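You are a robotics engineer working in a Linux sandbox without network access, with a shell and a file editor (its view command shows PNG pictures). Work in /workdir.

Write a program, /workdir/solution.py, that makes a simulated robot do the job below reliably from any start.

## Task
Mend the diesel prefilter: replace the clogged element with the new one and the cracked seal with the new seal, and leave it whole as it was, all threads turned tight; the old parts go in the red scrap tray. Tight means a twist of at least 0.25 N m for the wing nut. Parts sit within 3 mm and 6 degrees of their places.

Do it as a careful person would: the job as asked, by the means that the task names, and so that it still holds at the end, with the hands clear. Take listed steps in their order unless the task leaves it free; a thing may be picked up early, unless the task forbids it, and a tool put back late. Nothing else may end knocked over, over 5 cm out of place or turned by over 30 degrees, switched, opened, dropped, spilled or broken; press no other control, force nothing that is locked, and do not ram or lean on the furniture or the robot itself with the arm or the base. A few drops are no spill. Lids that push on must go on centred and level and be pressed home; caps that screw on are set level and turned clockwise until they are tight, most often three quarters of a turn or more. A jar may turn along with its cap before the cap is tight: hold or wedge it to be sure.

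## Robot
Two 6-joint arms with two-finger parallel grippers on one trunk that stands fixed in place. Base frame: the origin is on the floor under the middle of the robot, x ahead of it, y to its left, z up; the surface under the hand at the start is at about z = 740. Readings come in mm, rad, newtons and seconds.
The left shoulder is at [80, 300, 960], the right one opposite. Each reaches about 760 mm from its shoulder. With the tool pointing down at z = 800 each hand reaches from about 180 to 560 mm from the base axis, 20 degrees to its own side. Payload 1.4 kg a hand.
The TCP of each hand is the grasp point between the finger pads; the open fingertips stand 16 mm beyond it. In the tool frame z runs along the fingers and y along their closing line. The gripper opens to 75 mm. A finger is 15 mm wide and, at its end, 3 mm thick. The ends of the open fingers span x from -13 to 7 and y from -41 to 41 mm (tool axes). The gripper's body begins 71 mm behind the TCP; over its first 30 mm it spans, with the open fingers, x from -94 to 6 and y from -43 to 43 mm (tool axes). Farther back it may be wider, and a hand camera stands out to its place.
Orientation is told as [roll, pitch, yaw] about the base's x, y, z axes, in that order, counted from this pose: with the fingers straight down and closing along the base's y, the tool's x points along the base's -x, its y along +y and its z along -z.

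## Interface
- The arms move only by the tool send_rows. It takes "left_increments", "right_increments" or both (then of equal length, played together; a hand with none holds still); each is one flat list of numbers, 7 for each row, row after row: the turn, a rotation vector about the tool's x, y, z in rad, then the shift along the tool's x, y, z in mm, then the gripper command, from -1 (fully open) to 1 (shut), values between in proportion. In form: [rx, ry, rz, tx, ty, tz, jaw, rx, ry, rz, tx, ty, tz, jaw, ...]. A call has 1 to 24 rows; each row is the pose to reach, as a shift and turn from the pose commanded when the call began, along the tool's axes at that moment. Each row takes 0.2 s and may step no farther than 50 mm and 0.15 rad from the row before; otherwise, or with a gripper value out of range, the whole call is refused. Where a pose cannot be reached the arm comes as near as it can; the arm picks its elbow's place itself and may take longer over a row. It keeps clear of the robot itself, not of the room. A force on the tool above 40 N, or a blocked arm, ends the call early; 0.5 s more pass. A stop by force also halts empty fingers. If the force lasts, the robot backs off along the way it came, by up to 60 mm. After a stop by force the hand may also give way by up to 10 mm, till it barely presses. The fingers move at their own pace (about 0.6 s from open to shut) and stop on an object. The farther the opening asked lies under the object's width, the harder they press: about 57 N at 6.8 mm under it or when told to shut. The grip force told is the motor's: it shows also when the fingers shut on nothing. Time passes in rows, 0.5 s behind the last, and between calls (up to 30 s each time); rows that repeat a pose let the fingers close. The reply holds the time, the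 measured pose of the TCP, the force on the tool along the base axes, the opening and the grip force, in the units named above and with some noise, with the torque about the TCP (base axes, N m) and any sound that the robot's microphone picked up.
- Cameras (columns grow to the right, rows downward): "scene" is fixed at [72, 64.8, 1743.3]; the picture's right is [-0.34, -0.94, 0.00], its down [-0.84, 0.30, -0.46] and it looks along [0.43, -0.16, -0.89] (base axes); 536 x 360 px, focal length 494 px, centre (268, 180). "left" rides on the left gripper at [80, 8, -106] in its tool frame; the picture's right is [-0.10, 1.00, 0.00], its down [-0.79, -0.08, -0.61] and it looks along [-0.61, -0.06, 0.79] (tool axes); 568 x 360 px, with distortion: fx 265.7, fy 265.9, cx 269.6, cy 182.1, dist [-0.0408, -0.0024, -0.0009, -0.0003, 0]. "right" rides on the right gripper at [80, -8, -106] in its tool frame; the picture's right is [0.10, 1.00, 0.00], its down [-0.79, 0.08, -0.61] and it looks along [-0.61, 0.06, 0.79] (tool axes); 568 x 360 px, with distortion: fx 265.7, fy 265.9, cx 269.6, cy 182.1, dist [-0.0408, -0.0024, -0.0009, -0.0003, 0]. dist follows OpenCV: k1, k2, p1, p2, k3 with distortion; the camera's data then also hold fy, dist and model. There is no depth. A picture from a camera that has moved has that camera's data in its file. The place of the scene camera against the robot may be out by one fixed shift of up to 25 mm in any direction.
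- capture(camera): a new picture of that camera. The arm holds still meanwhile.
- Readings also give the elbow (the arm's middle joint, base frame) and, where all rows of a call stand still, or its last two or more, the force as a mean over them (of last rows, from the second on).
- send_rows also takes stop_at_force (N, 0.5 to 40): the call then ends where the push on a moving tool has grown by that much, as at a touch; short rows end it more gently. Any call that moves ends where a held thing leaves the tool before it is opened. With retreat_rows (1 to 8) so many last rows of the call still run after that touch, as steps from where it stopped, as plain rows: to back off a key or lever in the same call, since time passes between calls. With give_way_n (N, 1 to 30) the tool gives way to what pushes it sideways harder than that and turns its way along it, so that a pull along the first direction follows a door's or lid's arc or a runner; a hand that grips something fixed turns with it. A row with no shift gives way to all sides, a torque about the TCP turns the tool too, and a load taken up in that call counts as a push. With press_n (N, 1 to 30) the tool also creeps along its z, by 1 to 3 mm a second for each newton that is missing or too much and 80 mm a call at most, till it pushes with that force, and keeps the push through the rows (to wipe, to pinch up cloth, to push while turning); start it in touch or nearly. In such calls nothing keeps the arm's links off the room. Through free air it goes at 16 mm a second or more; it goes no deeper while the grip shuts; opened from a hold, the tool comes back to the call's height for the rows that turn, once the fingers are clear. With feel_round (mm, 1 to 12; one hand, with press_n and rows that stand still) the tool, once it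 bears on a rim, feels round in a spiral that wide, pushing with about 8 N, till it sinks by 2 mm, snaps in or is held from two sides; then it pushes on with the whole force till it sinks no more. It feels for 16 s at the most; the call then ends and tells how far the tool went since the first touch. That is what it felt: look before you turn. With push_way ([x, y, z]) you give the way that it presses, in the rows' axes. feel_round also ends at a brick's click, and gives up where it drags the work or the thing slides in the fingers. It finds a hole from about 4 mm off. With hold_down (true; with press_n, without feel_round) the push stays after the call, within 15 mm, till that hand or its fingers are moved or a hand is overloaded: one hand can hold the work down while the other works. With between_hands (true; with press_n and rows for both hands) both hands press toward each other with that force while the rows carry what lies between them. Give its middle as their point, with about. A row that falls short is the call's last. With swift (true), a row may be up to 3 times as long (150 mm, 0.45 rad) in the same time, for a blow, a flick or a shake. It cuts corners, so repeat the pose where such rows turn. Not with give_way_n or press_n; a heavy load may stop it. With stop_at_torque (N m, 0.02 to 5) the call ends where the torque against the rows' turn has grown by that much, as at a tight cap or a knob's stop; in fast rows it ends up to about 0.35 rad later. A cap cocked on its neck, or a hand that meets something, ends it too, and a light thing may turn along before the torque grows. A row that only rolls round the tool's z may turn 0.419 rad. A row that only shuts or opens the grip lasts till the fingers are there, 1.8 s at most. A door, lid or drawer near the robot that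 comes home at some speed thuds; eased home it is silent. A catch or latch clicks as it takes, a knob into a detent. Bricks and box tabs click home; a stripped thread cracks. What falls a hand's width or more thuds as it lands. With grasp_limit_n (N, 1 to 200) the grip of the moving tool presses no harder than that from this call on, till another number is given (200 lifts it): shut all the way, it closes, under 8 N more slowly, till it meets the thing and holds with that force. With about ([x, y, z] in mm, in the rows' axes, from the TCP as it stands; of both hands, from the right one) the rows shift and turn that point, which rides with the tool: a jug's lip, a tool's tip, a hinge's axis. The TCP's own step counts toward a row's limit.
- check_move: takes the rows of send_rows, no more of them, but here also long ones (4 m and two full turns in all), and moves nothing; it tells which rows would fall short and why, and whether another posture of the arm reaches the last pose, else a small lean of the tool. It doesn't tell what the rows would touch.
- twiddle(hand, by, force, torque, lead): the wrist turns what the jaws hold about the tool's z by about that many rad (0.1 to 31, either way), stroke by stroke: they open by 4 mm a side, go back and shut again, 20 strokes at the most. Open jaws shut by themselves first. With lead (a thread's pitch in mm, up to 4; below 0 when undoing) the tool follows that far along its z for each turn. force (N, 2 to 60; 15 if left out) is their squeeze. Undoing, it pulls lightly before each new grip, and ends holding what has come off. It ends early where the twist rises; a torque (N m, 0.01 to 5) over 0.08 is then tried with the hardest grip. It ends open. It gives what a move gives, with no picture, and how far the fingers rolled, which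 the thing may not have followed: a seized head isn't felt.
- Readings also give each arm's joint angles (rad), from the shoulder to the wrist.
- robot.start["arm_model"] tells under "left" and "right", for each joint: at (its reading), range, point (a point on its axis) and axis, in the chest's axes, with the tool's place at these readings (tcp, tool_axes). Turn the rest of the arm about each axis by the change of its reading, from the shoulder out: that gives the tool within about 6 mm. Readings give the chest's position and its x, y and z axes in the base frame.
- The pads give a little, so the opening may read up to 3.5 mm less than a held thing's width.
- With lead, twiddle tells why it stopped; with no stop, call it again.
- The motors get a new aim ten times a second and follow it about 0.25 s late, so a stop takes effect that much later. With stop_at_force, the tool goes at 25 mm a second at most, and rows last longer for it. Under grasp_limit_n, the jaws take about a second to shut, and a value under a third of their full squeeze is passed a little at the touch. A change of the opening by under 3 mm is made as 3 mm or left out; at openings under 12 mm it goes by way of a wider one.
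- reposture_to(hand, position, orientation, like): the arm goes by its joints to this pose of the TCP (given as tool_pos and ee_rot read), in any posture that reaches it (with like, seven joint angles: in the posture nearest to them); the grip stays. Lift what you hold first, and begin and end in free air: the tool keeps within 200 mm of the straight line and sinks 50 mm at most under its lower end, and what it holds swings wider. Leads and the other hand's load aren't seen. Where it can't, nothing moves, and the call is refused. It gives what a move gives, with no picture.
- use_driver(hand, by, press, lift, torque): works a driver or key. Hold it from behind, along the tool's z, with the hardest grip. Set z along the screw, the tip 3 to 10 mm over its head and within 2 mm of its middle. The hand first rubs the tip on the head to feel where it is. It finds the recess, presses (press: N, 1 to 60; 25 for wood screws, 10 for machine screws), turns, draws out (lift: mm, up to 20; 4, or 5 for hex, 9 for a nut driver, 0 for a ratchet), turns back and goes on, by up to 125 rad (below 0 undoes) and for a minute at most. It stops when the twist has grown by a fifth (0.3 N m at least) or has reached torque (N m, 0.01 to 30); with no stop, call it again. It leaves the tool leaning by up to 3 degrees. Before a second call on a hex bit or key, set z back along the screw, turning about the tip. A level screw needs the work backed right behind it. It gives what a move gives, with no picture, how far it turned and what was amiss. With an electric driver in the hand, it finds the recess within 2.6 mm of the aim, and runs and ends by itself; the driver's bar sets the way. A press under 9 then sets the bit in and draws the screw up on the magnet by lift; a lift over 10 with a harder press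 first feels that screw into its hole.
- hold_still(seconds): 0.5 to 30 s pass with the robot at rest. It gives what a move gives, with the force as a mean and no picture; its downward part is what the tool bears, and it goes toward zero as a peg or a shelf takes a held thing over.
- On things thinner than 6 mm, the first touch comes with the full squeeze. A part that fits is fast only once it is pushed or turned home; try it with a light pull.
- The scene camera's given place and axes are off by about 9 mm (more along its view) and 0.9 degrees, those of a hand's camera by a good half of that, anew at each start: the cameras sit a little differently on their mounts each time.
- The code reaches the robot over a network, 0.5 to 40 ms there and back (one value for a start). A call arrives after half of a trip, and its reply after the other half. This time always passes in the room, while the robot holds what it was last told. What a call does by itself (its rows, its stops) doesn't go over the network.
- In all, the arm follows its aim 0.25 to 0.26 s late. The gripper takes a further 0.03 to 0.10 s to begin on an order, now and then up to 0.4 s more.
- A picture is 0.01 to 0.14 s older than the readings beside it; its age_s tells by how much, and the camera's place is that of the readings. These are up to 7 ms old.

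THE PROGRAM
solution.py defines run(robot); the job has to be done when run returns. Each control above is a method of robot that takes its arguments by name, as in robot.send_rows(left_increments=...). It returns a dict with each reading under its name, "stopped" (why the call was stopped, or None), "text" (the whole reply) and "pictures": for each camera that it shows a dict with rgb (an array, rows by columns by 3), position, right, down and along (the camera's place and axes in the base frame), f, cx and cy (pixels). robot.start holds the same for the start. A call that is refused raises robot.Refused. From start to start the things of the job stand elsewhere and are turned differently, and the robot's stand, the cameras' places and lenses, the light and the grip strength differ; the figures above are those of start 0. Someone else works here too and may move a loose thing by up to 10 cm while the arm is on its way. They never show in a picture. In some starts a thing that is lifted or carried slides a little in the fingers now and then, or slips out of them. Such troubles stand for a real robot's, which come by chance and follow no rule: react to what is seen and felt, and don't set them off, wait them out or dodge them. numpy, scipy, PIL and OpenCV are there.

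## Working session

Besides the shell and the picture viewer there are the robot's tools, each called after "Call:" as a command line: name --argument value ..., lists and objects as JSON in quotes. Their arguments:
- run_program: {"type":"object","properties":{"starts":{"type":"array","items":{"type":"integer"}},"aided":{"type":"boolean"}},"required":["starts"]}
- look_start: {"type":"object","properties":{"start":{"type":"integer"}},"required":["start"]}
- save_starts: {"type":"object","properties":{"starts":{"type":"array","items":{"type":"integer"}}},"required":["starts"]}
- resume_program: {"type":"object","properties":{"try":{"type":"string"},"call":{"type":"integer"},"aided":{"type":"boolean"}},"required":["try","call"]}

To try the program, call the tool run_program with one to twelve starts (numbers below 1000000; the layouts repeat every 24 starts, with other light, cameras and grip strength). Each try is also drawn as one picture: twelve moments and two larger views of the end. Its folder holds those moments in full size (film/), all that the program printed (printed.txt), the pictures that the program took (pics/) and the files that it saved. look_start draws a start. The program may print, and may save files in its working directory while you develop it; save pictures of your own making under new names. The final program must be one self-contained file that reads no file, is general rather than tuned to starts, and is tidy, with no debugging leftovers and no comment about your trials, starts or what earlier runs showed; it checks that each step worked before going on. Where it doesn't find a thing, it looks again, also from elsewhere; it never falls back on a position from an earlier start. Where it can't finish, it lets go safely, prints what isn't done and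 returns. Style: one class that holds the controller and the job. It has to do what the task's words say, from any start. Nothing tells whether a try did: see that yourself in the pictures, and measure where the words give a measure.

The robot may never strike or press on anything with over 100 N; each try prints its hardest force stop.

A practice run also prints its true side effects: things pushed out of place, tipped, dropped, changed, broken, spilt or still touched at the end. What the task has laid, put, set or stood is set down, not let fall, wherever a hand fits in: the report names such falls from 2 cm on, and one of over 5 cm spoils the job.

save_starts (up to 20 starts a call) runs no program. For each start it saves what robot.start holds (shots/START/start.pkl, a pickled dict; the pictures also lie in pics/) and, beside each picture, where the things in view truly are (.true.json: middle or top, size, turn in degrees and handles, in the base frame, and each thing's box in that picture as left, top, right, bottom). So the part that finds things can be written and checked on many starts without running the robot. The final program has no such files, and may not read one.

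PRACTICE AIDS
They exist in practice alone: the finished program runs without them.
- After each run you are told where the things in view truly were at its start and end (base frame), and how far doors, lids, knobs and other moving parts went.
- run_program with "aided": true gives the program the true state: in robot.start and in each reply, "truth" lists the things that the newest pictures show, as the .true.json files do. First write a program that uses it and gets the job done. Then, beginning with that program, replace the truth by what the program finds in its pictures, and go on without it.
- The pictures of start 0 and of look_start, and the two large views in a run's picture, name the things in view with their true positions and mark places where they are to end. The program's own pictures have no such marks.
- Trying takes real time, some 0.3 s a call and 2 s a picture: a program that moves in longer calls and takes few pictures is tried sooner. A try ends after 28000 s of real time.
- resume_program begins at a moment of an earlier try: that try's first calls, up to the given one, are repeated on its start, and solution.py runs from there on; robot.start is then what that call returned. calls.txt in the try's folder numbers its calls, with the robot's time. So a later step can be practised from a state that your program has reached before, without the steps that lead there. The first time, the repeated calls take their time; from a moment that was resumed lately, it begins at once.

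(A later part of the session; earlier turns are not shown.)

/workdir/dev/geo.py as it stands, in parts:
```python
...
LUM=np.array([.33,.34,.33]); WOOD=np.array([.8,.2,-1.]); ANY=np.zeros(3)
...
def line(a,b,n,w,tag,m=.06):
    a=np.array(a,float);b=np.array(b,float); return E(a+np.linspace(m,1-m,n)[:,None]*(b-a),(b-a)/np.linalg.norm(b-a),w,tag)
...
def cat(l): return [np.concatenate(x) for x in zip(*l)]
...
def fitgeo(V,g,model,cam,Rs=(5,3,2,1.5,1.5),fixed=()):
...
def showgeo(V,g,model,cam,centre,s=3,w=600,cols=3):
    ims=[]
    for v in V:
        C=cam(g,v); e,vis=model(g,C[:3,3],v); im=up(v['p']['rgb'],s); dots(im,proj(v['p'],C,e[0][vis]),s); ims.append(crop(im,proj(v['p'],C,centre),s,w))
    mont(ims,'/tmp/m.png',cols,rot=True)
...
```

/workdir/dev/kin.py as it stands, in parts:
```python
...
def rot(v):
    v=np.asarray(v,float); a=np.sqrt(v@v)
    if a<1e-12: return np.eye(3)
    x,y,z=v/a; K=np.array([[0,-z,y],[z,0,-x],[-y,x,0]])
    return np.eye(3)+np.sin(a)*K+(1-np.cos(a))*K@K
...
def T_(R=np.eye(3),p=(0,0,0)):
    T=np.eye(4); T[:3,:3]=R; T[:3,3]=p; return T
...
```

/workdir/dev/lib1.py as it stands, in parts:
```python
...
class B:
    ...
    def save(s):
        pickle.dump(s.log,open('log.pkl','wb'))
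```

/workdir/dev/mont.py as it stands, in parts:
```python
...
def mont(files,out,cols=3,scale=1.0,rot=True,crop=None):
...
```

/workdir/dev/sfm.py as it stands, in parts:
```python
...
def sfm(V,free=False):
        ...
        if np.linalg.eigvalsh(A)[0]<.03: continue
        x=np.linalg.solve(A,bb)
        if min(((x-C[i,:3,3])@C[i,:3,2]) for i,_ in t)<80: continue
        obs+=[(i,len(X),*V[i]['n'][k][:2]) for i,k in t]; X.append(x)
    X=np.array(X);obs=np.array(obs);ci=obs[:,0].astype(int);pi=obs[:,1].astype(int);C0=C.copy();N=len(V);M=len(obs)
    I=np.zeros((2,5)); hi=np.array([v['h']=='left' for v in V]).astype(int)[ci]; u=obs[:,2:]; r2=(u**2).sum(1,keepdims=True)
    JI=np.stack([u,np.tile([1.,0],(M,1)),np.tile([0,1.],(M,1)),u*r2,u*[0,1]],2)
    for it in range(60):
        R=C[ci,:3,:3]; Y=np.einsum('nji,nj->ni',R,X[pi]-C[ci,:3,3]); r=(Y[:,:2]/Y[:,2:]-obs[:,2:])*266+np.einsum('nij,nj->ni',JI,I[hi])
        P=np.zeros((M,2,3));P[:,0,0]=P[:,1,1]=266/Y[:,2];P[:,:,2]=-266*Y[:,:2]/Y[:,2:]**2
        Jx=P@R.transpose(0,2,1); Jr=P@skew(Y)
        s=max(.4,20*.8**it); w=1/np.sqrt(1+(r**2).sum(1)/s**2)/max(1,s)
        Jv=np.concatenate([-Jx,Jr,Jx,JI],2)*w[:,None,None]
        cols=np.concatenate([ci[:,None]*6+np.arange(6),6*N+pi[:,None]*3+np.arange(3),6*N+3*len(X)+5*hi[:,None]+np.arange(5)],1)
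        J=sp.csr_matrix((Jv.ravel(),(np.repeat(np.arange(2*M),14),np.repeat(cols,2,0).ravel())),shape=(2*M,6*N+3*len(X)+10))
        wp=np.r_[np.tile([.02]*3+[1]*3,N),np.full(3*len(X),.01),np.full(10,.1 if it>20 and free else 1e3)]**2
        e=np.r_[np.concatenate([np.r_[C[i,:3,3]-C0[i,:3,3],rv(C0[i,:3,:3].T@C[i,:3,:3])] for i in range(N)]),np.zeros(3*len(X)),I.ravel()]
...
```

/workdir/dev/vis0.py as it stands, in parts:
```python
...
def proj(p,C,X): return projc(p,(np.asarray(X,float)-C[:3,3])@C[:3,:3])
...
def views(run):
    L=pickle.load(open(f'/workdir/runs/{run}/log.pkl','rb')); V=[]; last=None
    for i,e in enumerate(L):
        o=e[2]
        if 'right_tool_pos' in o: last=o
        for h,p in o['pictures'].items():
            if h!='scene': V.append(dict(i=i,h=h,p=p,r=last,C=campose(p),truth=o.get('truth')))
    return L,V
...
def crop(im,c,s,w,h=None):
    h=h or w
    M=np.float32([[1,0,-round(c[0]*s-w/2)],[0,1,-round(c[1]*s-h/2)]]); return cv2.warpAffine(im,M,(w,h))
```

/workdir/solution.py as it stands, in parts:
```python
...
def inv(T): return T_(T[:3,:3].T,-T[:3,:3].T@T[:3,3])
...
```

View /tmp/m.png

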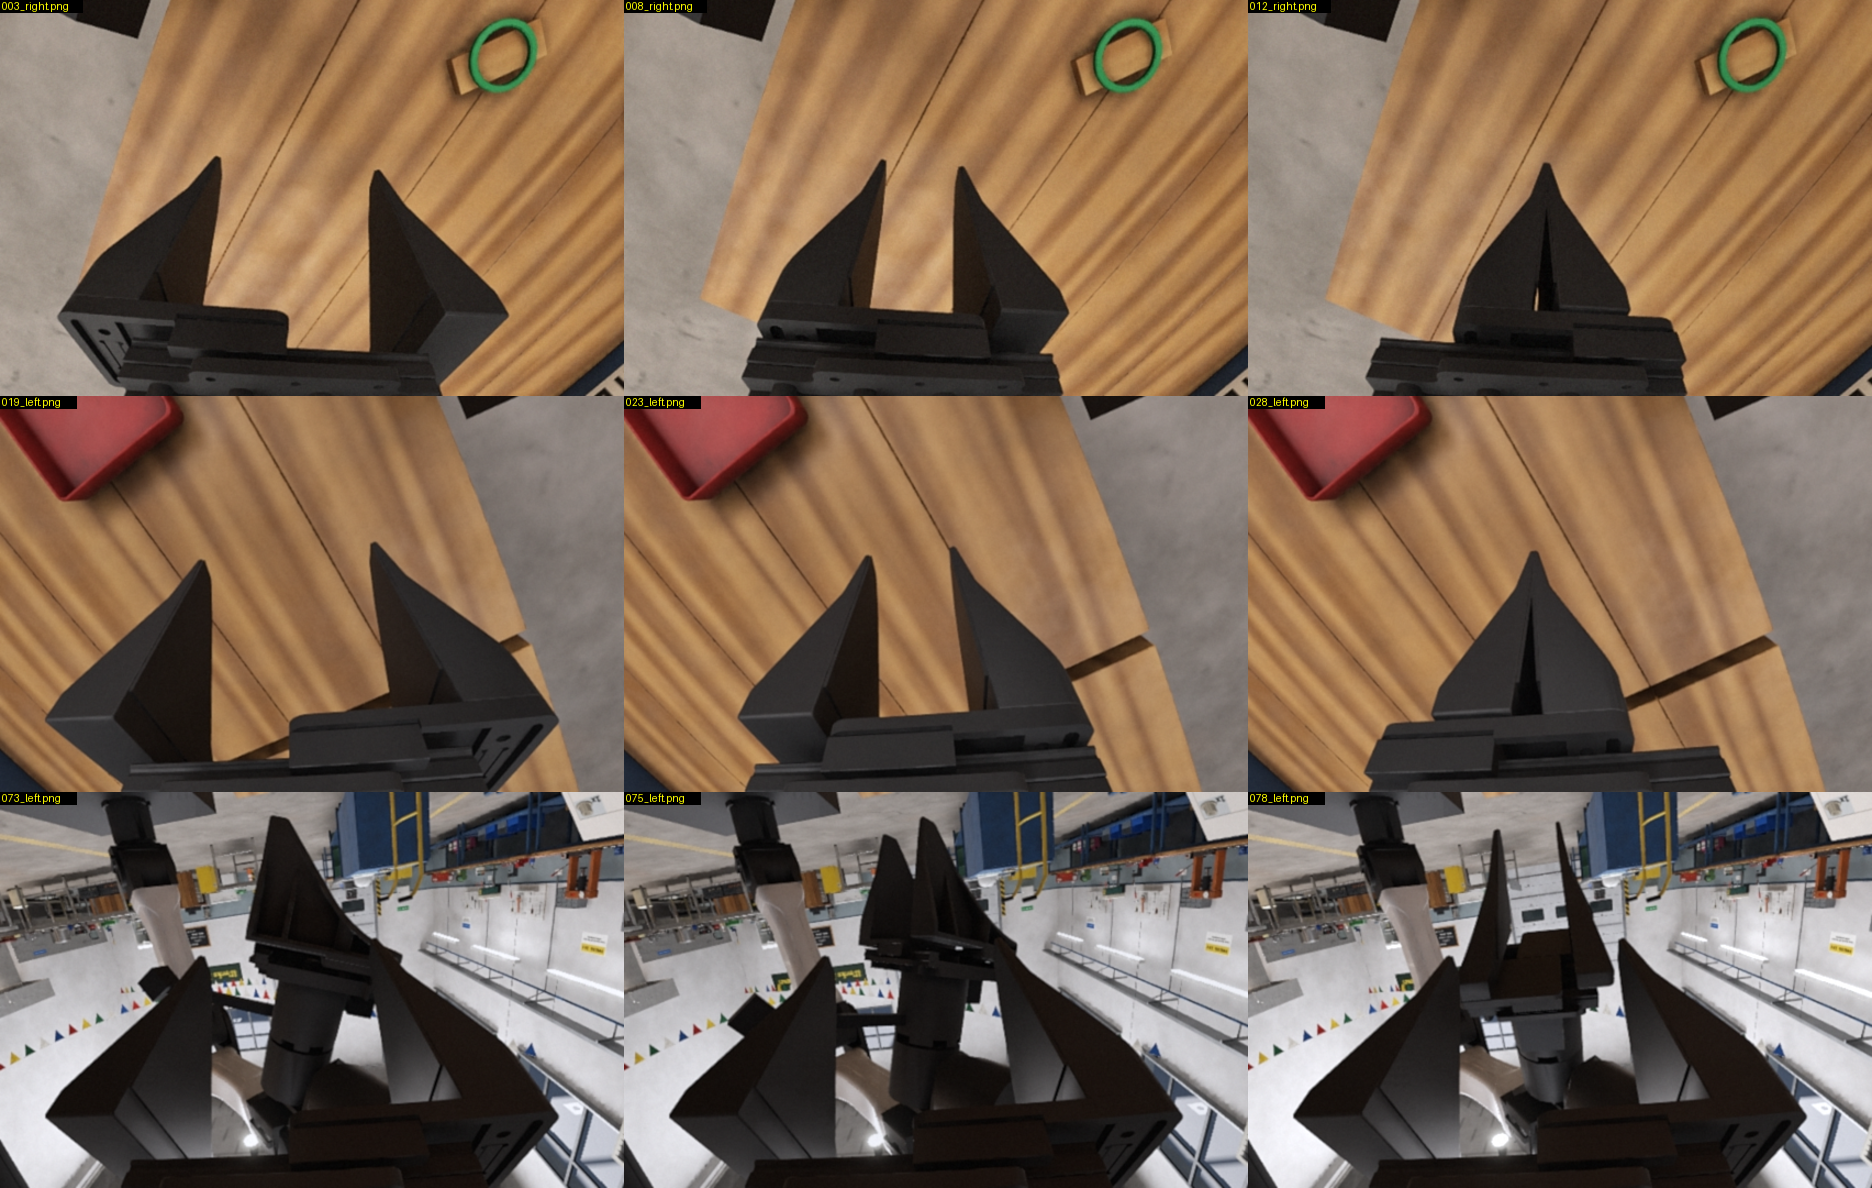

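```bash
cd /workdir/dev; cat > geo3.py <<'EOF'
from geo import *
L,V=views('005_start1'); V=V[2:12]
MOUNT={'left':T_(rot([-.4972,-.5478,1.6023]),[80.1,7.75,-106.15]),'right':T_(rot([-.5338,-.484,1.4158]),[79.2,-8.6,-105.97])}
he={'left':[-.2,.41,0,2.37,5.04,11.17],'right':[.05,-.1,-.75,-.1,2.8,.34]}
def fix(v): v['p']={**v['p'],'cx':v['p']['cx']-.4,'cy':v['p']['cy']-.5}; v['w']=v['r'][v['h']+'_opening']
for v in V: fix(v)
ZO=[15.5,8,0,-8,-16,-30,-45,-56]; ZI=[15.5,8,0,-8,-16,-26,-38]
def cam(g,v):
    h=v['h']; return MOUNT[h]@T_(rot(np.array([g[h+k] for k in 'abc'])/57.3),[g[h+k] for k in 'xyz'])
def model(g,eye,v):
    l=[]
    for s in (1,-1):
        O=[[g[f'ox{i}'],s*(v['w']/2+g[f'oy{i}']),z] for i,z in enumerate(ZO)]
        I=[[g[f'ix{i}'],s*(v['w']/2+g[f'iy{i}']),z] for i,z in enumerate(ZI)]
        for a,b in zip(O,O[1:]): l.append(line(a,b,5,s*LUM,f'out{s}',.1))
        for a,b in zip(I,I[1:]): l.append(line(a,b,5,-s*LUM,f'in{s}',.1))
        l.append(line([g['tx'],s*(v['w']/2+.5),16],[g['tx'],s*(v['w']/2+1.2),16],3,s*LUM,'tip'))
    e=cat(l); return e,~(np.char.startswith(e[3],'in')&(v['w']<25))
g={h+k:x for h in he for k,x in zip('abcxyz',he[h])}
# initial outline from the silhouette of the right hand, fully open
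v=V[0]; C=cam(g,v); dark=v['p']['rgb'][...,0]<95
def isdark(P): u=proj(v['p'],C,np.array(P)); return dark[int(round(u[1])),int(round(u[0]))]
for i,z in enumerate(ZO):
    g[f'ox{i}']=2 if i==0 else 5.; y=1
    while isdark([g[f'ox{i}'],37.5+y,z]): y+=.2
    g[f'oy{i}']=y
for i,z in enumerate(ZI):
    g[f'iy{i}']=0; x=-3
    while isdark([x,37.5,z]) and x>-90: x-=.2
    g[f'ix{i}']=x
g['tx']=3
print({k:round(x,1) for k,x in g.items()})
g=fitgeo(V,g,model,cam,(6,4,3,3,2,2,1.5,1.5),fixed=['righta','righty','rightz'])
showgeo([V[0],V[7]],g,model,cam,[0,0,-20],2,900)
pickle.dump(g,open('finger.pkl','wb'))
X=[]
for s in range(24):
    d=pickle.load(open(f'../shots/{s}/start.pkl','rb'))
    for h in MOUNT:
        v=dict(h=h,p=d['pictures'][h],r=d); fix(v); v['T']=MOUNT[h]
        import io,contextlib
        with contextlib.redirect_stdout(io.StringIO()) as f: G=fitgeo([v],{**g,**{h+k:0 for k in 'abcxyz'}},model,cam,(20,20,12,8,4),fixed=[k for k in g if k not in [h+x for x in 'xyz']]);G=fitgeo([v],G,model,cam,(4,3,2,1.5),fixed=[k for k in g if not k.startswith(h)])
        X.append([G[h+k] for k in 'abcxyz'])
X=np.array(X); print(X[:8]); 
for Y in (X[::2],X[1::2]): print(np.median(Y,0),Y.mean(0),Y.std(0))
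EOF
python3 geo3.py; python3 -c "
from PIL import Image
im=Image.open('/tmp/m.png'); im.crop((0,200,1800,650)).save('/tmp/m.png')"
```

```text
{'lefta': -0.2, 'leftb': 0.4, 'leftc': 0, 'leftx': 2.4, 'lefty': 5.0, 'leftz': 11.2, 'righta': 0.1, 'rightb': -0.1, 'rightc': -0.8, 'rightx': -0.1, 'righty': 2.8, 'rightz': 0.3, 'ox0': 2, 'oy0': 5.4, 'ox1': 5.0, 'oy1': 3.8, 'ox2': 5.0, 'oy2': 5.6, 'ox3': 5.0, 'oy3': 6.8, 'ox4': 5.0, 'oy4': 9.8, 'ox5': 5.0, 'oy5': 15.6, 'ox6': 5.0, 'oy6': 22.0, 'ox7': 5.0, 'oy7': 25.6, 'iy0': 0, 'ix0': -5.6, 'iy1': 0, 'ix1': -13.2, 'iy2': 0, 'ix2': -19.0, 'iy3': 0, 'ix3': -24.6, 'iy4': 0, 'ix4': -30.4, 'iy5': 0, 'ix5': -35.4, 'iy6': 0, 'ix6': -43.8, 'tx': 3}
{'lefta': 0.09, 'leftb': -1.82, 'leftc': 1.52, 'leftx': 8.27, 'lefty': 5.97, 'leftz': 12.27, 'righta': 0.05, 'rightb': -0.48, 'rightc': -0.77, 'rightx': 1.4, 'righty': 2.8, 'rightz': 0.34, 'ox0': 1.23, 'oy0': 6.37, 'ox1': 4.79, 'oy1': 5.3, 'ox2': 5.62, 'oy2': 6.52, 'ox3': 5.82, 'oy3': 7.83, 'ox4': 6.07, 'oy4': 9.24, 'ox5': 6.5, 'oy5': 16.11, 'ox6': 6.88, 'oy6': 21.46, 'ox7': 6.04, 'oy7': 23.83, 'iy0': -1.96, 'ix0': -4.93, 'iy1': -1.36, 'ix1': -14.26, 'iy2': -1.89, 'ix2': -16.69, 'iy3': -1.75, 'ix3': -24.8, 'iy4': -0.95, 'ix4': -34.12, 'iy5': -1.28, 'ix5': -37.71, 'iy6': -0.48, 'ix6': -45.93, 'tx': 2.33}
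in-1 23 med -0.01 mad 0.26 | in1 16 med -0.05 mad 0.43 | out-1 34 med -0.00 mad 0.09 | out1 4 med 0.04 mad 0.54 | tip 2 med 0.00 mad 0.03 | 
[[  0.44  -0.15   0.26   2.14  11.99  -6.3 ]
 [ -0.34  -0.04   0.75   3.05   6.35 -23.27]
 [ -0.7   -0.01  -1.39   2.96  -4.1  -18.55]
 [  0.77  -0.66  -1.18   0.55   8.7   -5.06]
 [ -0.48   0.08   1.52   3.44  17.11 -21.88]
 [ -0.93  -1.68   0.62  -3.96  -6.44  19.1 ]
 [  0.98   0.12   0.6   10.69  -1.21  30.56]
 [  2.74   0.64  -0.28  -4.43  -6.04 -16.62]]
[ 0.11 -0.06  0.18  2.34  3.24 -0.79] [ 0.11 -0.26  0.33  1.9   3.51  0.05] [ 1.21  0.97  1.19  3.72  7.44 19.99]
[ -0.55   0.09   0.02  -3.78  -1.61 -13.05] [-0.34  0.05  0.08 -2.27  1.1  -5.82] [ 0.97  0.87  1.27  4.78  7.92 17.12]
```

View /tmp/m.png

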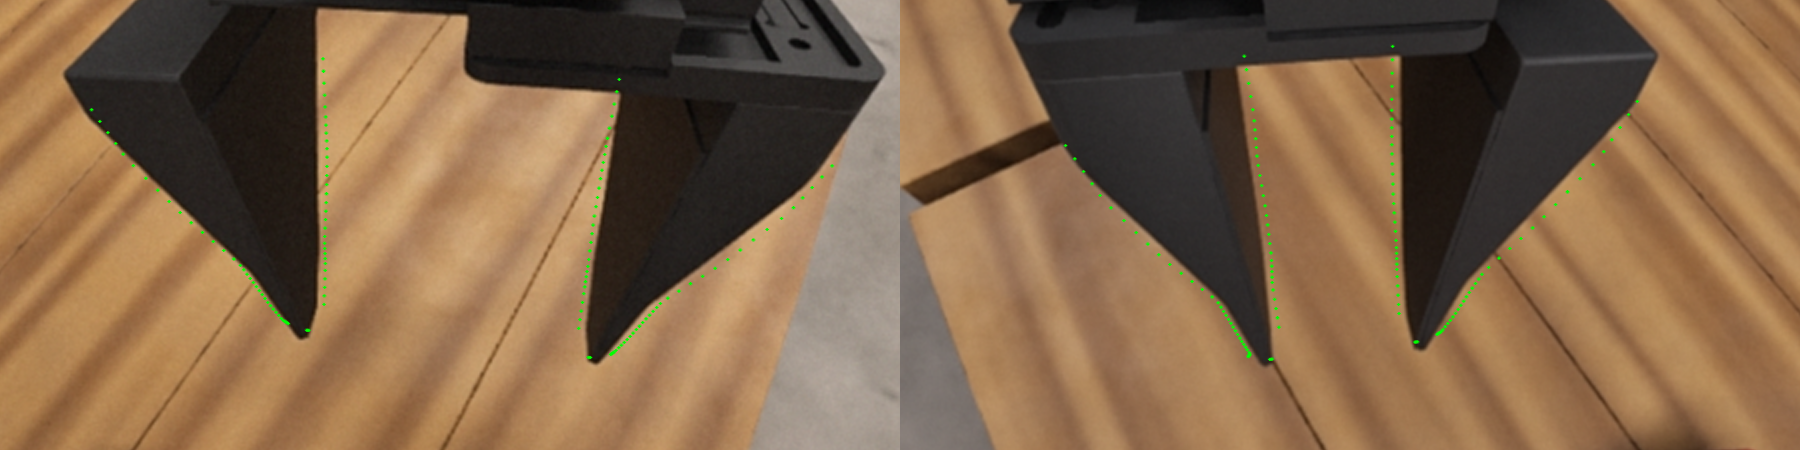

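```bash
cd /workdir/dev; python3 - <<'EOF'
s=open('geo3.py').read()
s=s.replace("line(a,b,5,s*LUM,f'out","line(a,b,5,-s*LUM,f'out").replace("line(a,b,5,-s*LUM,f'in","line(a,b,5,s*LUM,f'in").replace("3,s*LUM,'tip'","3,-s*LUM,'tip'")
s=s.replace("ZO=[15.5,8,0,-8,-16,-30,-45,-56]; ZI=[15.5,8,0,-8,-16,-26,-38]","ZO=[15.5,0,-11,-28,-46]; ZI=[15.5,5,-10,-32]")
s=s.replace("print({k:round(x,1) for k,x in g.items()})","g.update(ox0=4,oy0=2,tx=4,ix0=-8)")
s=s.replace("        l.append(line([g['tx']","        l.append(line([g['tx']-1,s*(v['w']/2+g['iy0']),16],[g['ix0']+1,s*(v['w']/2+g['iy0']),16],4,s*LUM,'intip'))\n        l.append(line([g['tx']")
s=s.replace("v=V[0]; C","for k in ('ox','oy'): pass\nv=V[0]; C").replace("'rightz'])","'rightz','rightb','leftb'])")
open('geo3.py','w').write(s)
EOF
python3 geo3.py; python3 -c "
from PIL import Image
im=Image.open('/tmp/m.png'); im.crop((0,200,1800,650)).save('/tmp/m.png')"
```

```text
{'lefta': -0.12, 'leftb': 0.41, 'leftc': 0.68, 'leftx': 3.01, 'lefty': 5.18, 'leftz': 11.48, 'righta': 0.05, 'rightb': -0.1, 'rightc': -0.26, 'rightx': 0.4, 'righty': 2.8, 'rightz': 0.34, 'ox0': 5.05, 'oy0': 2.71, 'ox1': 5.16, 'oy1': 5.47, 'ox2': 5.17, 'oy2': 7.33, 'ox3': 6.12, 'oy3': 13.27, 'ox4': 6.39, 'oy4': 20.5, 'iy0': 0.25, 'ix0': -6.53, 'iy1': 0.12, 'ix1': -15.73, 'iy2': 0.74, 'ix2': -28.62, 'iy3': 2.1, 'ix3': -48.34, 'tx': 4.51}
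in-1 90 med 0.11 mad 0.18 | in1 89 med 0.15 mad 0.24 | intip 48 med -0.00 mad 0.16 | out-1 177 med -0.11 mad 0.30 | out1 159 med -0.08 mad 0.19 | tip 60 med 0.17 mad 0.34 | 
[[-0.2  -0.02 -0.11  1.17  6.43  1.4 ]
 [ 0.59 -0.15  0.06  3.08 -0.3  -5.4 ]
 [-0.16  0.03  0.75  3.89  4.99 11.73]
 [ 0.1  -0.75 -0.1   2.02  2.85  0.49]
 [-0.03 -0.15  0.14 -1.63  3.29 11.46]
 [ 0.33  0.11  0.29  3.64 -2.69  6.87]
 [ 0.45  0.16 -0.02 -0.57 -4.17 -1.57]
 [-0.09 -1.1  -0.03  1.22  4.31  0.65]]
[ 0.14  0.06 -0.03  0.44  1.08  1.05] [ 0.18  0.12 -0.02 -0.08  0.95  0.75] [0.32 0.33 0.33 2.51 3.81 7.02]
[ 0.05 -0.14 -0.1   1.69 -1.35  0.89] [ 0.07 -0.19 -0.09  1.24 -0.45  0.86] [0.27 0.31 0.3  3.09 3.04 5.82]
```

View /tmp/m.png

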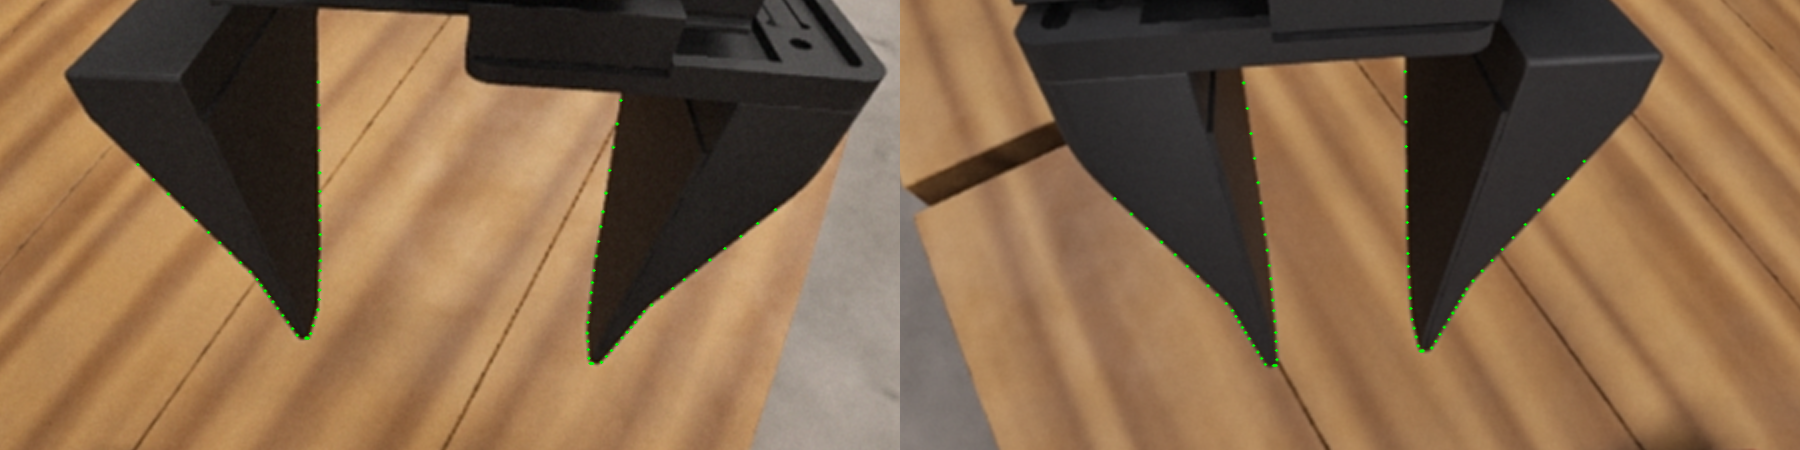

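```bash
cd /workdir
python3 dev/mont.py -c 6 -s 0.56 $(for i in $(seq 0 23); do echo shots/$i/pics/000_right.png; done)
```

```text
(no output)
```

View /tmp/m.png

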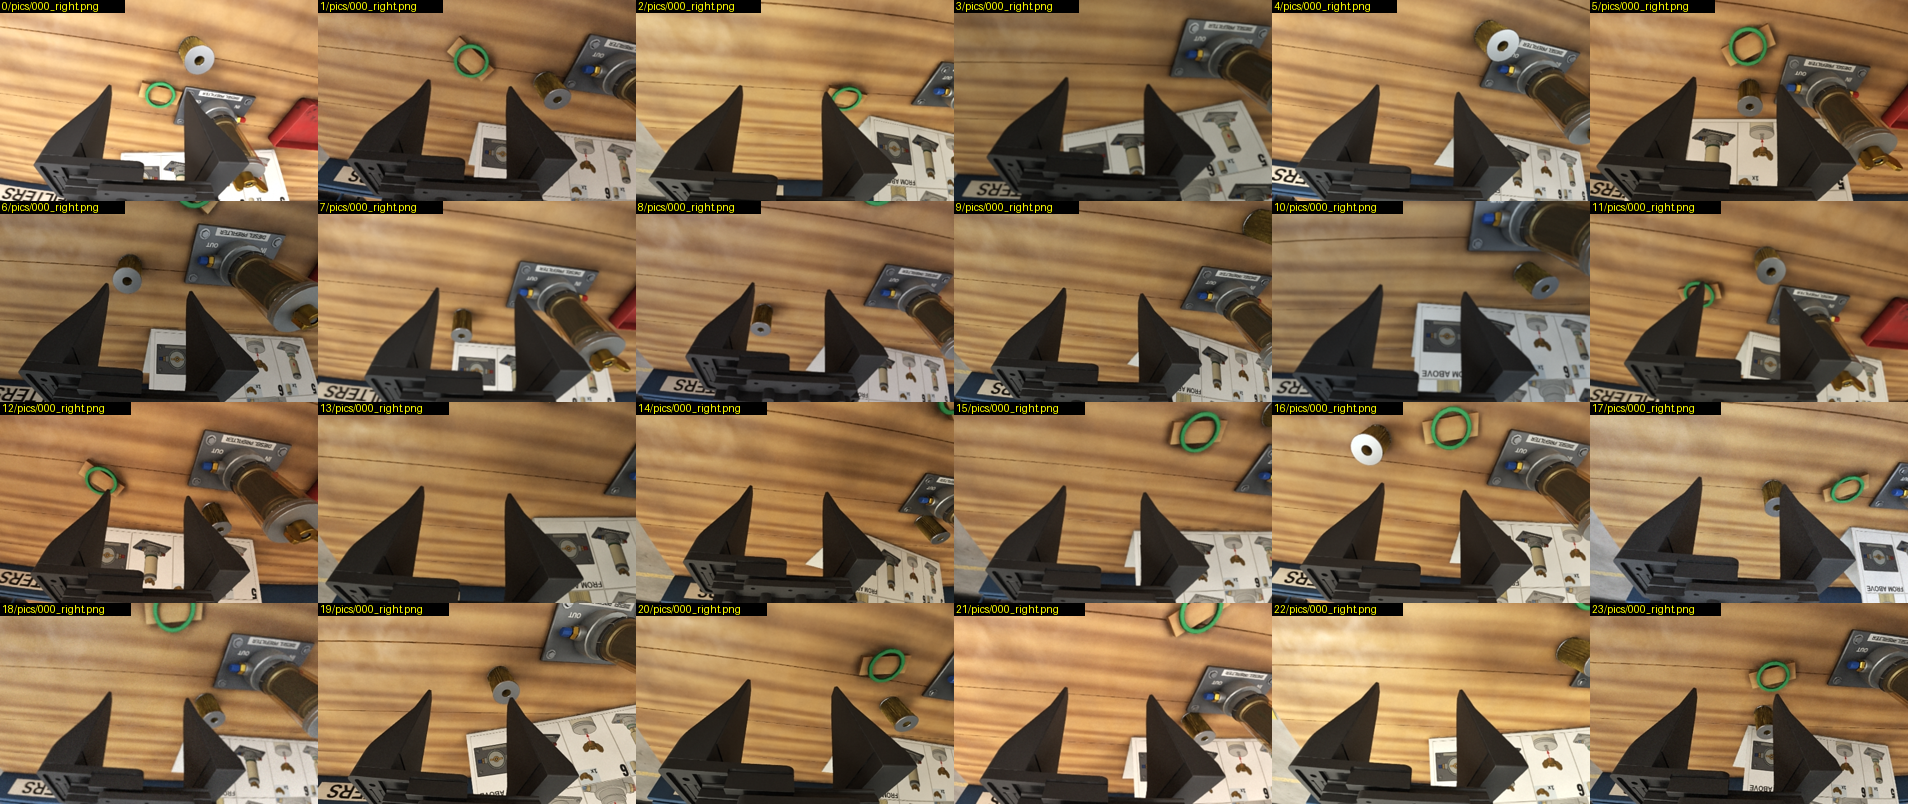

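```bash
cd /workdir/dev; python3 -c "
from vis0 import *
out=[]
for s in range(24):
    d=pickle.load(open(f'../shots/{s}/start.pkl','rb'))
    for h in ('left','right'):
        a=d['pictures'][h]['rgb'][:230].reshape(-1,3).astype(float); l=np.log(a+10); u=l[:,0]-l[:,1]; v=l[:,2]-l[:,1]
        w=(u>.1)&(u<.55)&(v<-.15)&(v>-.8)&(a[:,0]>50); m=np.median(a[w],0)
        a=d['pictures'][h]['rgb'].reshape(-1,3)*np.array([170,124,76])/m; l=np.log(a+10); u=l[:,0]-l[:,1]; v=l[:,2]-l[:,1]; Y=a.mean(1)
        row=[*m,np.log(m[0]/m[1]),np.log(m[2]/m[1])]
        for k in ((np.hypot(u,v)<.2)&(Y>140),u>.8,(u<-.35)&(v<-.1),(v>.4)&(Y>55),(np.hypot(u,v)<.2)&(Y<50)):
            row+=[np.median(u[k]),np.median(v[k]),np.median(Y[k])] if k.sum()>40 else [np.nan]*3
        out.append(row)
out=np.array(out)
for f in (np.nanmin,np.nanmedian,np.nanmax,np.nanstd): print(f(out,0))
"
```

```text
[137.   101.    62.     0.2   -0.52   0.03  -0.15 162.55   0.87  -0.18  28.73  -0.82  -0.59  67.78  -0.45   0.46  62.81   0.07  -0.13  28.28]
[168.   124.5   79.     0.29  -0.45   0.06  -0.12 185.73   0.95  -0.12  55.8   -0.71  -0.56  91.87  -0.41   0.51  69.37   0.1   -0.11  35.26]
[224.   177.   121.     0.37  -0.32   0.12  -0.09 206.64   1.13  -0.09  86.04  -0.63  -0.54 100.07  -0.34   0.55  77.11   0.13  -0.09  42.75]
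[19.48 16.76 12.88  0.04  0.05  0.02  0.01 11.01  0.09  0.02 17.36  0.05  0.01  8.42  0.03  0.03  3.98  0.01  0.01  3.2 ]
```

```bash
mkdir -p /workdir/src; cd /workdir/src; cat > 10_head.py <<'EOF'
"""Mend the diesel prefilter: new element, new seal, old parts into the scrap tray.

The filter is bolted down, so it serves as the landmark on which both arms and their
cameras are calibrated. Every part is found by its colours, measured by its edges,
and measured again in the fingers before it is threaded over the stud.
Lengths are in mm, angles in rad, poses are 4 x 4 matrices.
"""
from itertools import product
from types import SimpleNamespace

import cv2
import numpy as np
from scipy.spatial.transform import Rotation

HANDS = ("right", "left")
BENCH = 740.0
OPEN = 75.0
DEGREE = np.pi / 180
X, Y, Z = np.eye(3)


# ---------------------------------------------------------------- poses

def frame(turn=(0, 0, 0), shift=(0, 0, 0)):
    """Pose(s) from rotation vector(s) and shift(s)."""
    turn, shift = np.broadcast_arrays(np.asarray(turn, float), np.asarray(shift, float))
    pose = np.zeros(turn.shape[:-1] + (4, 4))
    matrices = Rotation.from_rotvec(turn.reshape(-1, 3).copy()).as_matrix()
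    pose[..., :3, :3] = matrices.reshape(turn.shape[:-1] + (3, 3))
    pose[..., :3, 3] = shift
    pose[..., 3, 3] = 1
    return pose


def shifted(shift):
    return frame(shift=shift)


def turned(axis, angle):
    return frame(turn=np.multiply.outer(angle, axis))


def step(change):
    """Pose(s) from six numbers: the shift, then the rotation vector."""
    return frame(change[..., 3:], change[..., :3])


def gap(first, second):
    """The six numbers that lead from the first pose to the second, in the first one's axes."""
    between = np.linalg.inv(first) @ second
    turn = Rotation.from_matrix(between[..., :3, :3].reshape(-1, 3, 3)).as_rotvec()
    return np.concatenate([between[..., :3, 3], turn.reshape(between.shape[:-2] + (3,))], -1)


def carry(pose, points):
    """Points given in a pose's axes, in the axes outside it."""
    return np.atleast_2d(points) @ np.swapaxes(pose[..., :3, :3], -1, -2) + pose[..., None, :3, 3]


def unit(vectors):
    return vectors / (np.linalg.norm(vectors, axis=-1, keepdims=True) + 1e-12)


def wrap(angle, period=2 * np.pi):
    return (angle + period / 2) % period - period / 2


def bearing(vector):
    return np.arctan2(vector[..., 1], vector[..., 0])


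def lean(pose):
    """The angle between a pose's z and the vertical."""
    return np.arccos(np.clip(pose[..., 2, 2], -1, 1))


def tool_pose(position, heading, tilt=0.0):
    """The tool pointing down, its camera looking along the heading, tilted toward the heading."""
    return shifted(position) @ turned(Z, heading) @ turned(Y, np.pi - np.asarray(tilt))


def spread(shift, turn):
    """Covariance of a pose from its standard deviations."""
    return np.diag(np.r_[np.broadcast_to(shift, 3), np.broadcast_to(turn, 3)] ** 2.0)


def grid(*axes):
    return np.stack(np.meshgrid(*axes, indexing="ij"), -1).reshape(-1, len(axes)).astype(float)

EOF
cat > 20_shapes.py <<'EOF'

# ---------------------------------------------------------------- shapes
# An edge is a row of nine numbers: point, direction, and the colour change that is
# expected when it is crossed from left to right (all zero: any change).

BRIGHTER = np.array([0.33, 0.34, 0.33])
WARMER = np.array([0.8, 0.2, -1.0])
REDDER = np.array([1.0, -1.0, 0.0])
ANY = np.zeros(3)
WOOD, GREY, WHITE, DARK, RED, BLUE, GREEN, YELLOW, NOT_WOOD = range(9)

FINGER_OUTLINE = np.array([
    (6.4, 20.5, -46), (6.1, 13.3, -28), (5.2, 7.3, -11), (5.2, 5.5, 0), (5.05, 2.7, 15.5),
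    (4.5, 1.6, 16), (4.5, 0.25, 16), (-6.5, 0.25, 15.8), (-15.7, 0.1, 5), (-28.6, 0.75, -10),
    (-48.3, 2.1, -32)])


def line(start, end, count, change):
    start, end = np.asarray(start, float), np.asarray(end, float)
    points = start + np.outer((np.arange(count) + 0.7) / (count + 0.4), end - start)
    return np.c_[points, np.tile(np.r_[unit(end - start), change], (count, 1))]


def circle(radius, height, count, centre=(0, 0)):
    angle = (np.arange(count) + 0.5) * 2 * np.pi / count
    return np.c_[centre[0] + radius * np.cos(angle), centre[1] + radius * np.sin(angle),
                 np.full(count, height)]


def rim(radius, height, count, change, centre=(0, 0)):
    return np.c_[circle(radius, height, count, centre), np.cross(Z, circle(1, 0, count)),
                 np.tile(change, (count, 1))]


def flanks(radius, foot, top, eye, count, change):
    """The two lines along which an upright cylinder is seen to end."""
    half = np.arccos(min(1.0, radius / (np.hypot(*eye[:2]) + 1e-9)))
    if half < 0.4:
        return np.zeros((0, 9))
    left, right = (radius * np.array([np.cos(a), np.sin(a)])
                   for a in (bearing(eye) + half, bearing(eye) - half))
    return np.r_[line([*left, foot], [*left, top], count, change),
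                 line([*right, top], [*right, foot], count, change)]


def slab(low, high, eye, spacing, change):
    """The outline of a flat box between two corners."""
    corners = np.array([low[:2], (high[0], low[1]), high[:2], (low[0], high[1])], float)
    sides = []
    for start, end in zip(corners, np.roll(corners, -1, 0)):
        along = end - start
        height = low[2] if (eye[:2] - start) @ (along[1], -along[0]) > 0 else high[2]
        count = int(np.linalg.norm(along) / spacing)
        sides.append(line([*start, height], [*end, height], count, change))
    return np.concatenate(sides)


def hoop(radius, thickness, height, eye, count, change):
    """The outer and inner outline of a ring of round section."""
    outer = rim(radius, height, count, change)
    inner = outer * np.repeat([1, -1, 1], 3)
    across = thickness * unit(np.cross(outer[:, 3:6], eye - outer[:, :3]))
    outer[:, :3] += across
    inner[:, :3] -= across
    return np.r_[outer, inner]


def behind(points, eye, cylinder, grown=0.0):
    """Which points an upright cylinder (x, y, radius, foot, top) hides from the eye."""
    x, y, radius, foot, top = cylinder
    ray = eye - points + 1e-9
    ends = (np.array([[foot - grown], [top + grown]]) - points[:, 2]) / ray[:, 2]
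    first, last = np.maximum(ends.min(0), 0), np.minimum(ends.max(0), 1)
    offset = points[:, :2] - (x, y)
    nearest = np.clip(-(offset * ray[:, :2]).sum(1) / (ray[:, :2] ** 2).sum(1), first, last)
    miss = np.linalg.norm(offset + nearest[:, None] * ray[:, :2], axis=1)
    return (first < last) & (miss < radius + grown)


def patch(points, colour, weight, normals=(0, 0, 0)):
    """Rows of point, outward normal (zero: seen from all sides), colour and weight."""
    points = np.atleast_2d(points)
    return np.c_[points, np.broadcast_to(normals, points.shape),
                 np.tile([colour, weight / len(points)], (len(points), 1))]


def finger_edges(opening):
    edges = []
    for side in (1, -1):
        outline = (FINGER_OUTLINE + Y * opening / 2) * (1, side, 1)
        edges += [line(a, b, 4, side * BRIGHTER) for a, b in zip(outline, outline[1:])]
    return np.concatenate(edges)

EOF
cat > 25_parts.py <<'EOF'

def head_edges(eye):
    washers = [rim(7.95, 10, 10, -BRIGHTER, centre) for centre in product((-37, 37), (-62, 62))]
    return np.concatenate([
        slab((-49.5, -74.55, 3.2), (49.5, 74.55, 7.4), eye, 5, WARMER),
        slab((-47.95, -45.1, 9.1), (-36.15, 45.1, 9.1), eye, 3.9, -BRIGHTER),
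        rim(33.6, 34, 16, ANY), *washers])


def bowl_edges(eye):
    return rim(27.75, 92, 48, ANY)


SHAPES = {
    "head": SimpleNamespace(
        edges=head_edges,
        solids=[(0, 0, 33.6, 8, 34), (0, 0, 26, 34, 50), (0, 0, 22, 50, 63), (0, 0, 5, 63, 161)]
        + [(0, y, 9.5, 12, 30) for y in (-66, -54, -41, 41, 54, 66)],
        patches=np.concatenate([
            patch(grid([-2, 2], [-68, -63], [23]), BLUE, 2),
            patch(grid([-2, 2], [63, 68], [23]), RED, 2),
            patch(grid([-42], [-42, 42], [9]), WHITE, 0.5),
            patch(grid([-44, -30, 22, 44], [-69, -50, 50, 69], [8]), GREY, 3),
            patch(grid([-58, 58], [-66, -40, 40, 66], [4]), WOOD, 1.5),
            patch(grid([-42, -25, 25, 42], [-83, 83], [4]), WOOD, 1.5)])),
    "bowl": SimpleNamespace(
        edges=bowl_edges, solids=[(0, 0, 28, 0, 92)],
        patches=np.concatenate([patch(circle(23, 92, 12), GREY, 2, Z)])),
    "nut": SimpleNamespace(
        edges=lambda eye: rim(4.6, 13.8, 12, BRIGHTER), solids=[(0, 0, 9.5, 0, 14)] + [(0, y, 4, 4, 23) for y in (-19, -13, 13, 19)],
        patches=np.concatenate([patch(circle(7, 13, 6), YELLOW, 1, Z)])),
}
SEATS = {"old seal": 50, "new seal": 50, "old element": 63, "new element": 63,
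         "collar": 123, "bowl": 56, "nut": 148}

EOF
cat > 30_class.py <<'EOF'

# ---------------------------------------------------------------- the arms' errors
# What is estimated for each arm, as slices of one vector, and how well it is known beforehand.

OFFSETS, SAG, PLAY, MOUNT, STAND = (slice(6 * i, 6 * i + 6) for i in range(5))
USUAL_ERRORS = np.zeros(30)
USUAL_ERRORS[PLAY] = np.array([-0.11, -0.02, 0, 0, -0.06, -0.02]) * DEGREE
ERROR_SIZES = np.r_[
    np.full(6, 2.2 * DEGREE),
    np.array([0.01, 0.8, 0.8, 0.8, 0.8, 0.01]) * DEGREE,
    np.full(6, 0.06 * DEGREE),
    3.5, 3.5, 7, np.full(3, 0.35 * DEGREE),
    20, 20, 15, 1.2 * DEGREE, 1.2 * DEGREE, 3 * DEGREE]
JOINT_SLACK = np.array([0.06, 0.04, 0.04, 0.06, 0.06, 0.06]) * DEGREE


class PrefilterMender:
    """The controller of both arms, what they see, and the job itself."""

    def __init__(self, robot):
        self.robot = robot
        self.reading = robot.start
        self.arms = [self.build_arm(name) for name in HANDS]
        self.things = {}
        self.random = np.random.default_rng(0)

    # ------------------------------------------------------------ kinematics

    def build_arm(self, name):
        """An arm's link lengths, joint ranges and state, from the model in the first reading."""
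        model, used = self.reading["arm_model"][name], [0, 1, 3, 4, 5, 6]
        chest = np.array(self.reading["chest position"])
        points, axes = np.array(model["point"])[used] + chest, np.array(model["axis"])[used]
        tool = frame(Rotation.from_matrix(np.transpose(model["tool_axes"])).as_rotvec(),
                     model["tcp"] + chest)
        shoulder = np.r_[points[0, :2], points[1, 2]]
        wrist = points[5] + axes[5] * ((points[4] - points[5]) @ axes[5])
        arm = SimpleNamespace(
            name=name, side=np.sign(shoulder[1]), shoulder=shoulder,
            links=np.linalg.norm(np.diff([shoulder, *points[1:4], wrist], axis=0), axis=1),
            wrist=carry(np.linalg.inv(tool), wrist)[0], limits=None,
            errors=USUAL_ERRORS.copy(), doubt=np.diag(ERROR_SIZES ** 2),
            sightings=[], finger_sightings=[], play=np.zeros(6), slack=np.zeros(6),
            width=OPEN, load=None, hold=None)
        joints = self.inverse(arm, tool)[0]
        own_axes = gap(tool, self.forward(arm, joints + 0.1 * np.eye(6)))[:, 3:] @ tool[:3, :3].T
        sense = np.sign((own_axes * axes).sum(1))
        room = np.array(model["range"])[used].T - np.array(model["at"])[used]
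        arm.limits = np.sort(joints + sense * room, axis=0)
        arm.aim = self.read_pose(arm)
        arm.joints = self.inverse(arm, arm.aim)[0]
        picture = self.reading["pictures"][name]
        axes = np.c_[picture["right"], picture["down"], picture["along"]]
        camera = frame(Rotation.from_matrix(axes).as_rotvec(), picture["position"])
        arm.mount = np.linalg.inv(arm.aim) @ camera
        return arm

    def read(self, arm, what):
        return np.array(self.reading[f"{arm.name}_{what}"], float)

    def read_pose(self, arm):
        turn = Rotation.from_euler("xyz", self.read(arm, "ee_rot")).as_rotvec()
        return frame(turn, self.read(arm, "tool_pos")) @ turned(Y, np.pi)

    @staticmethod
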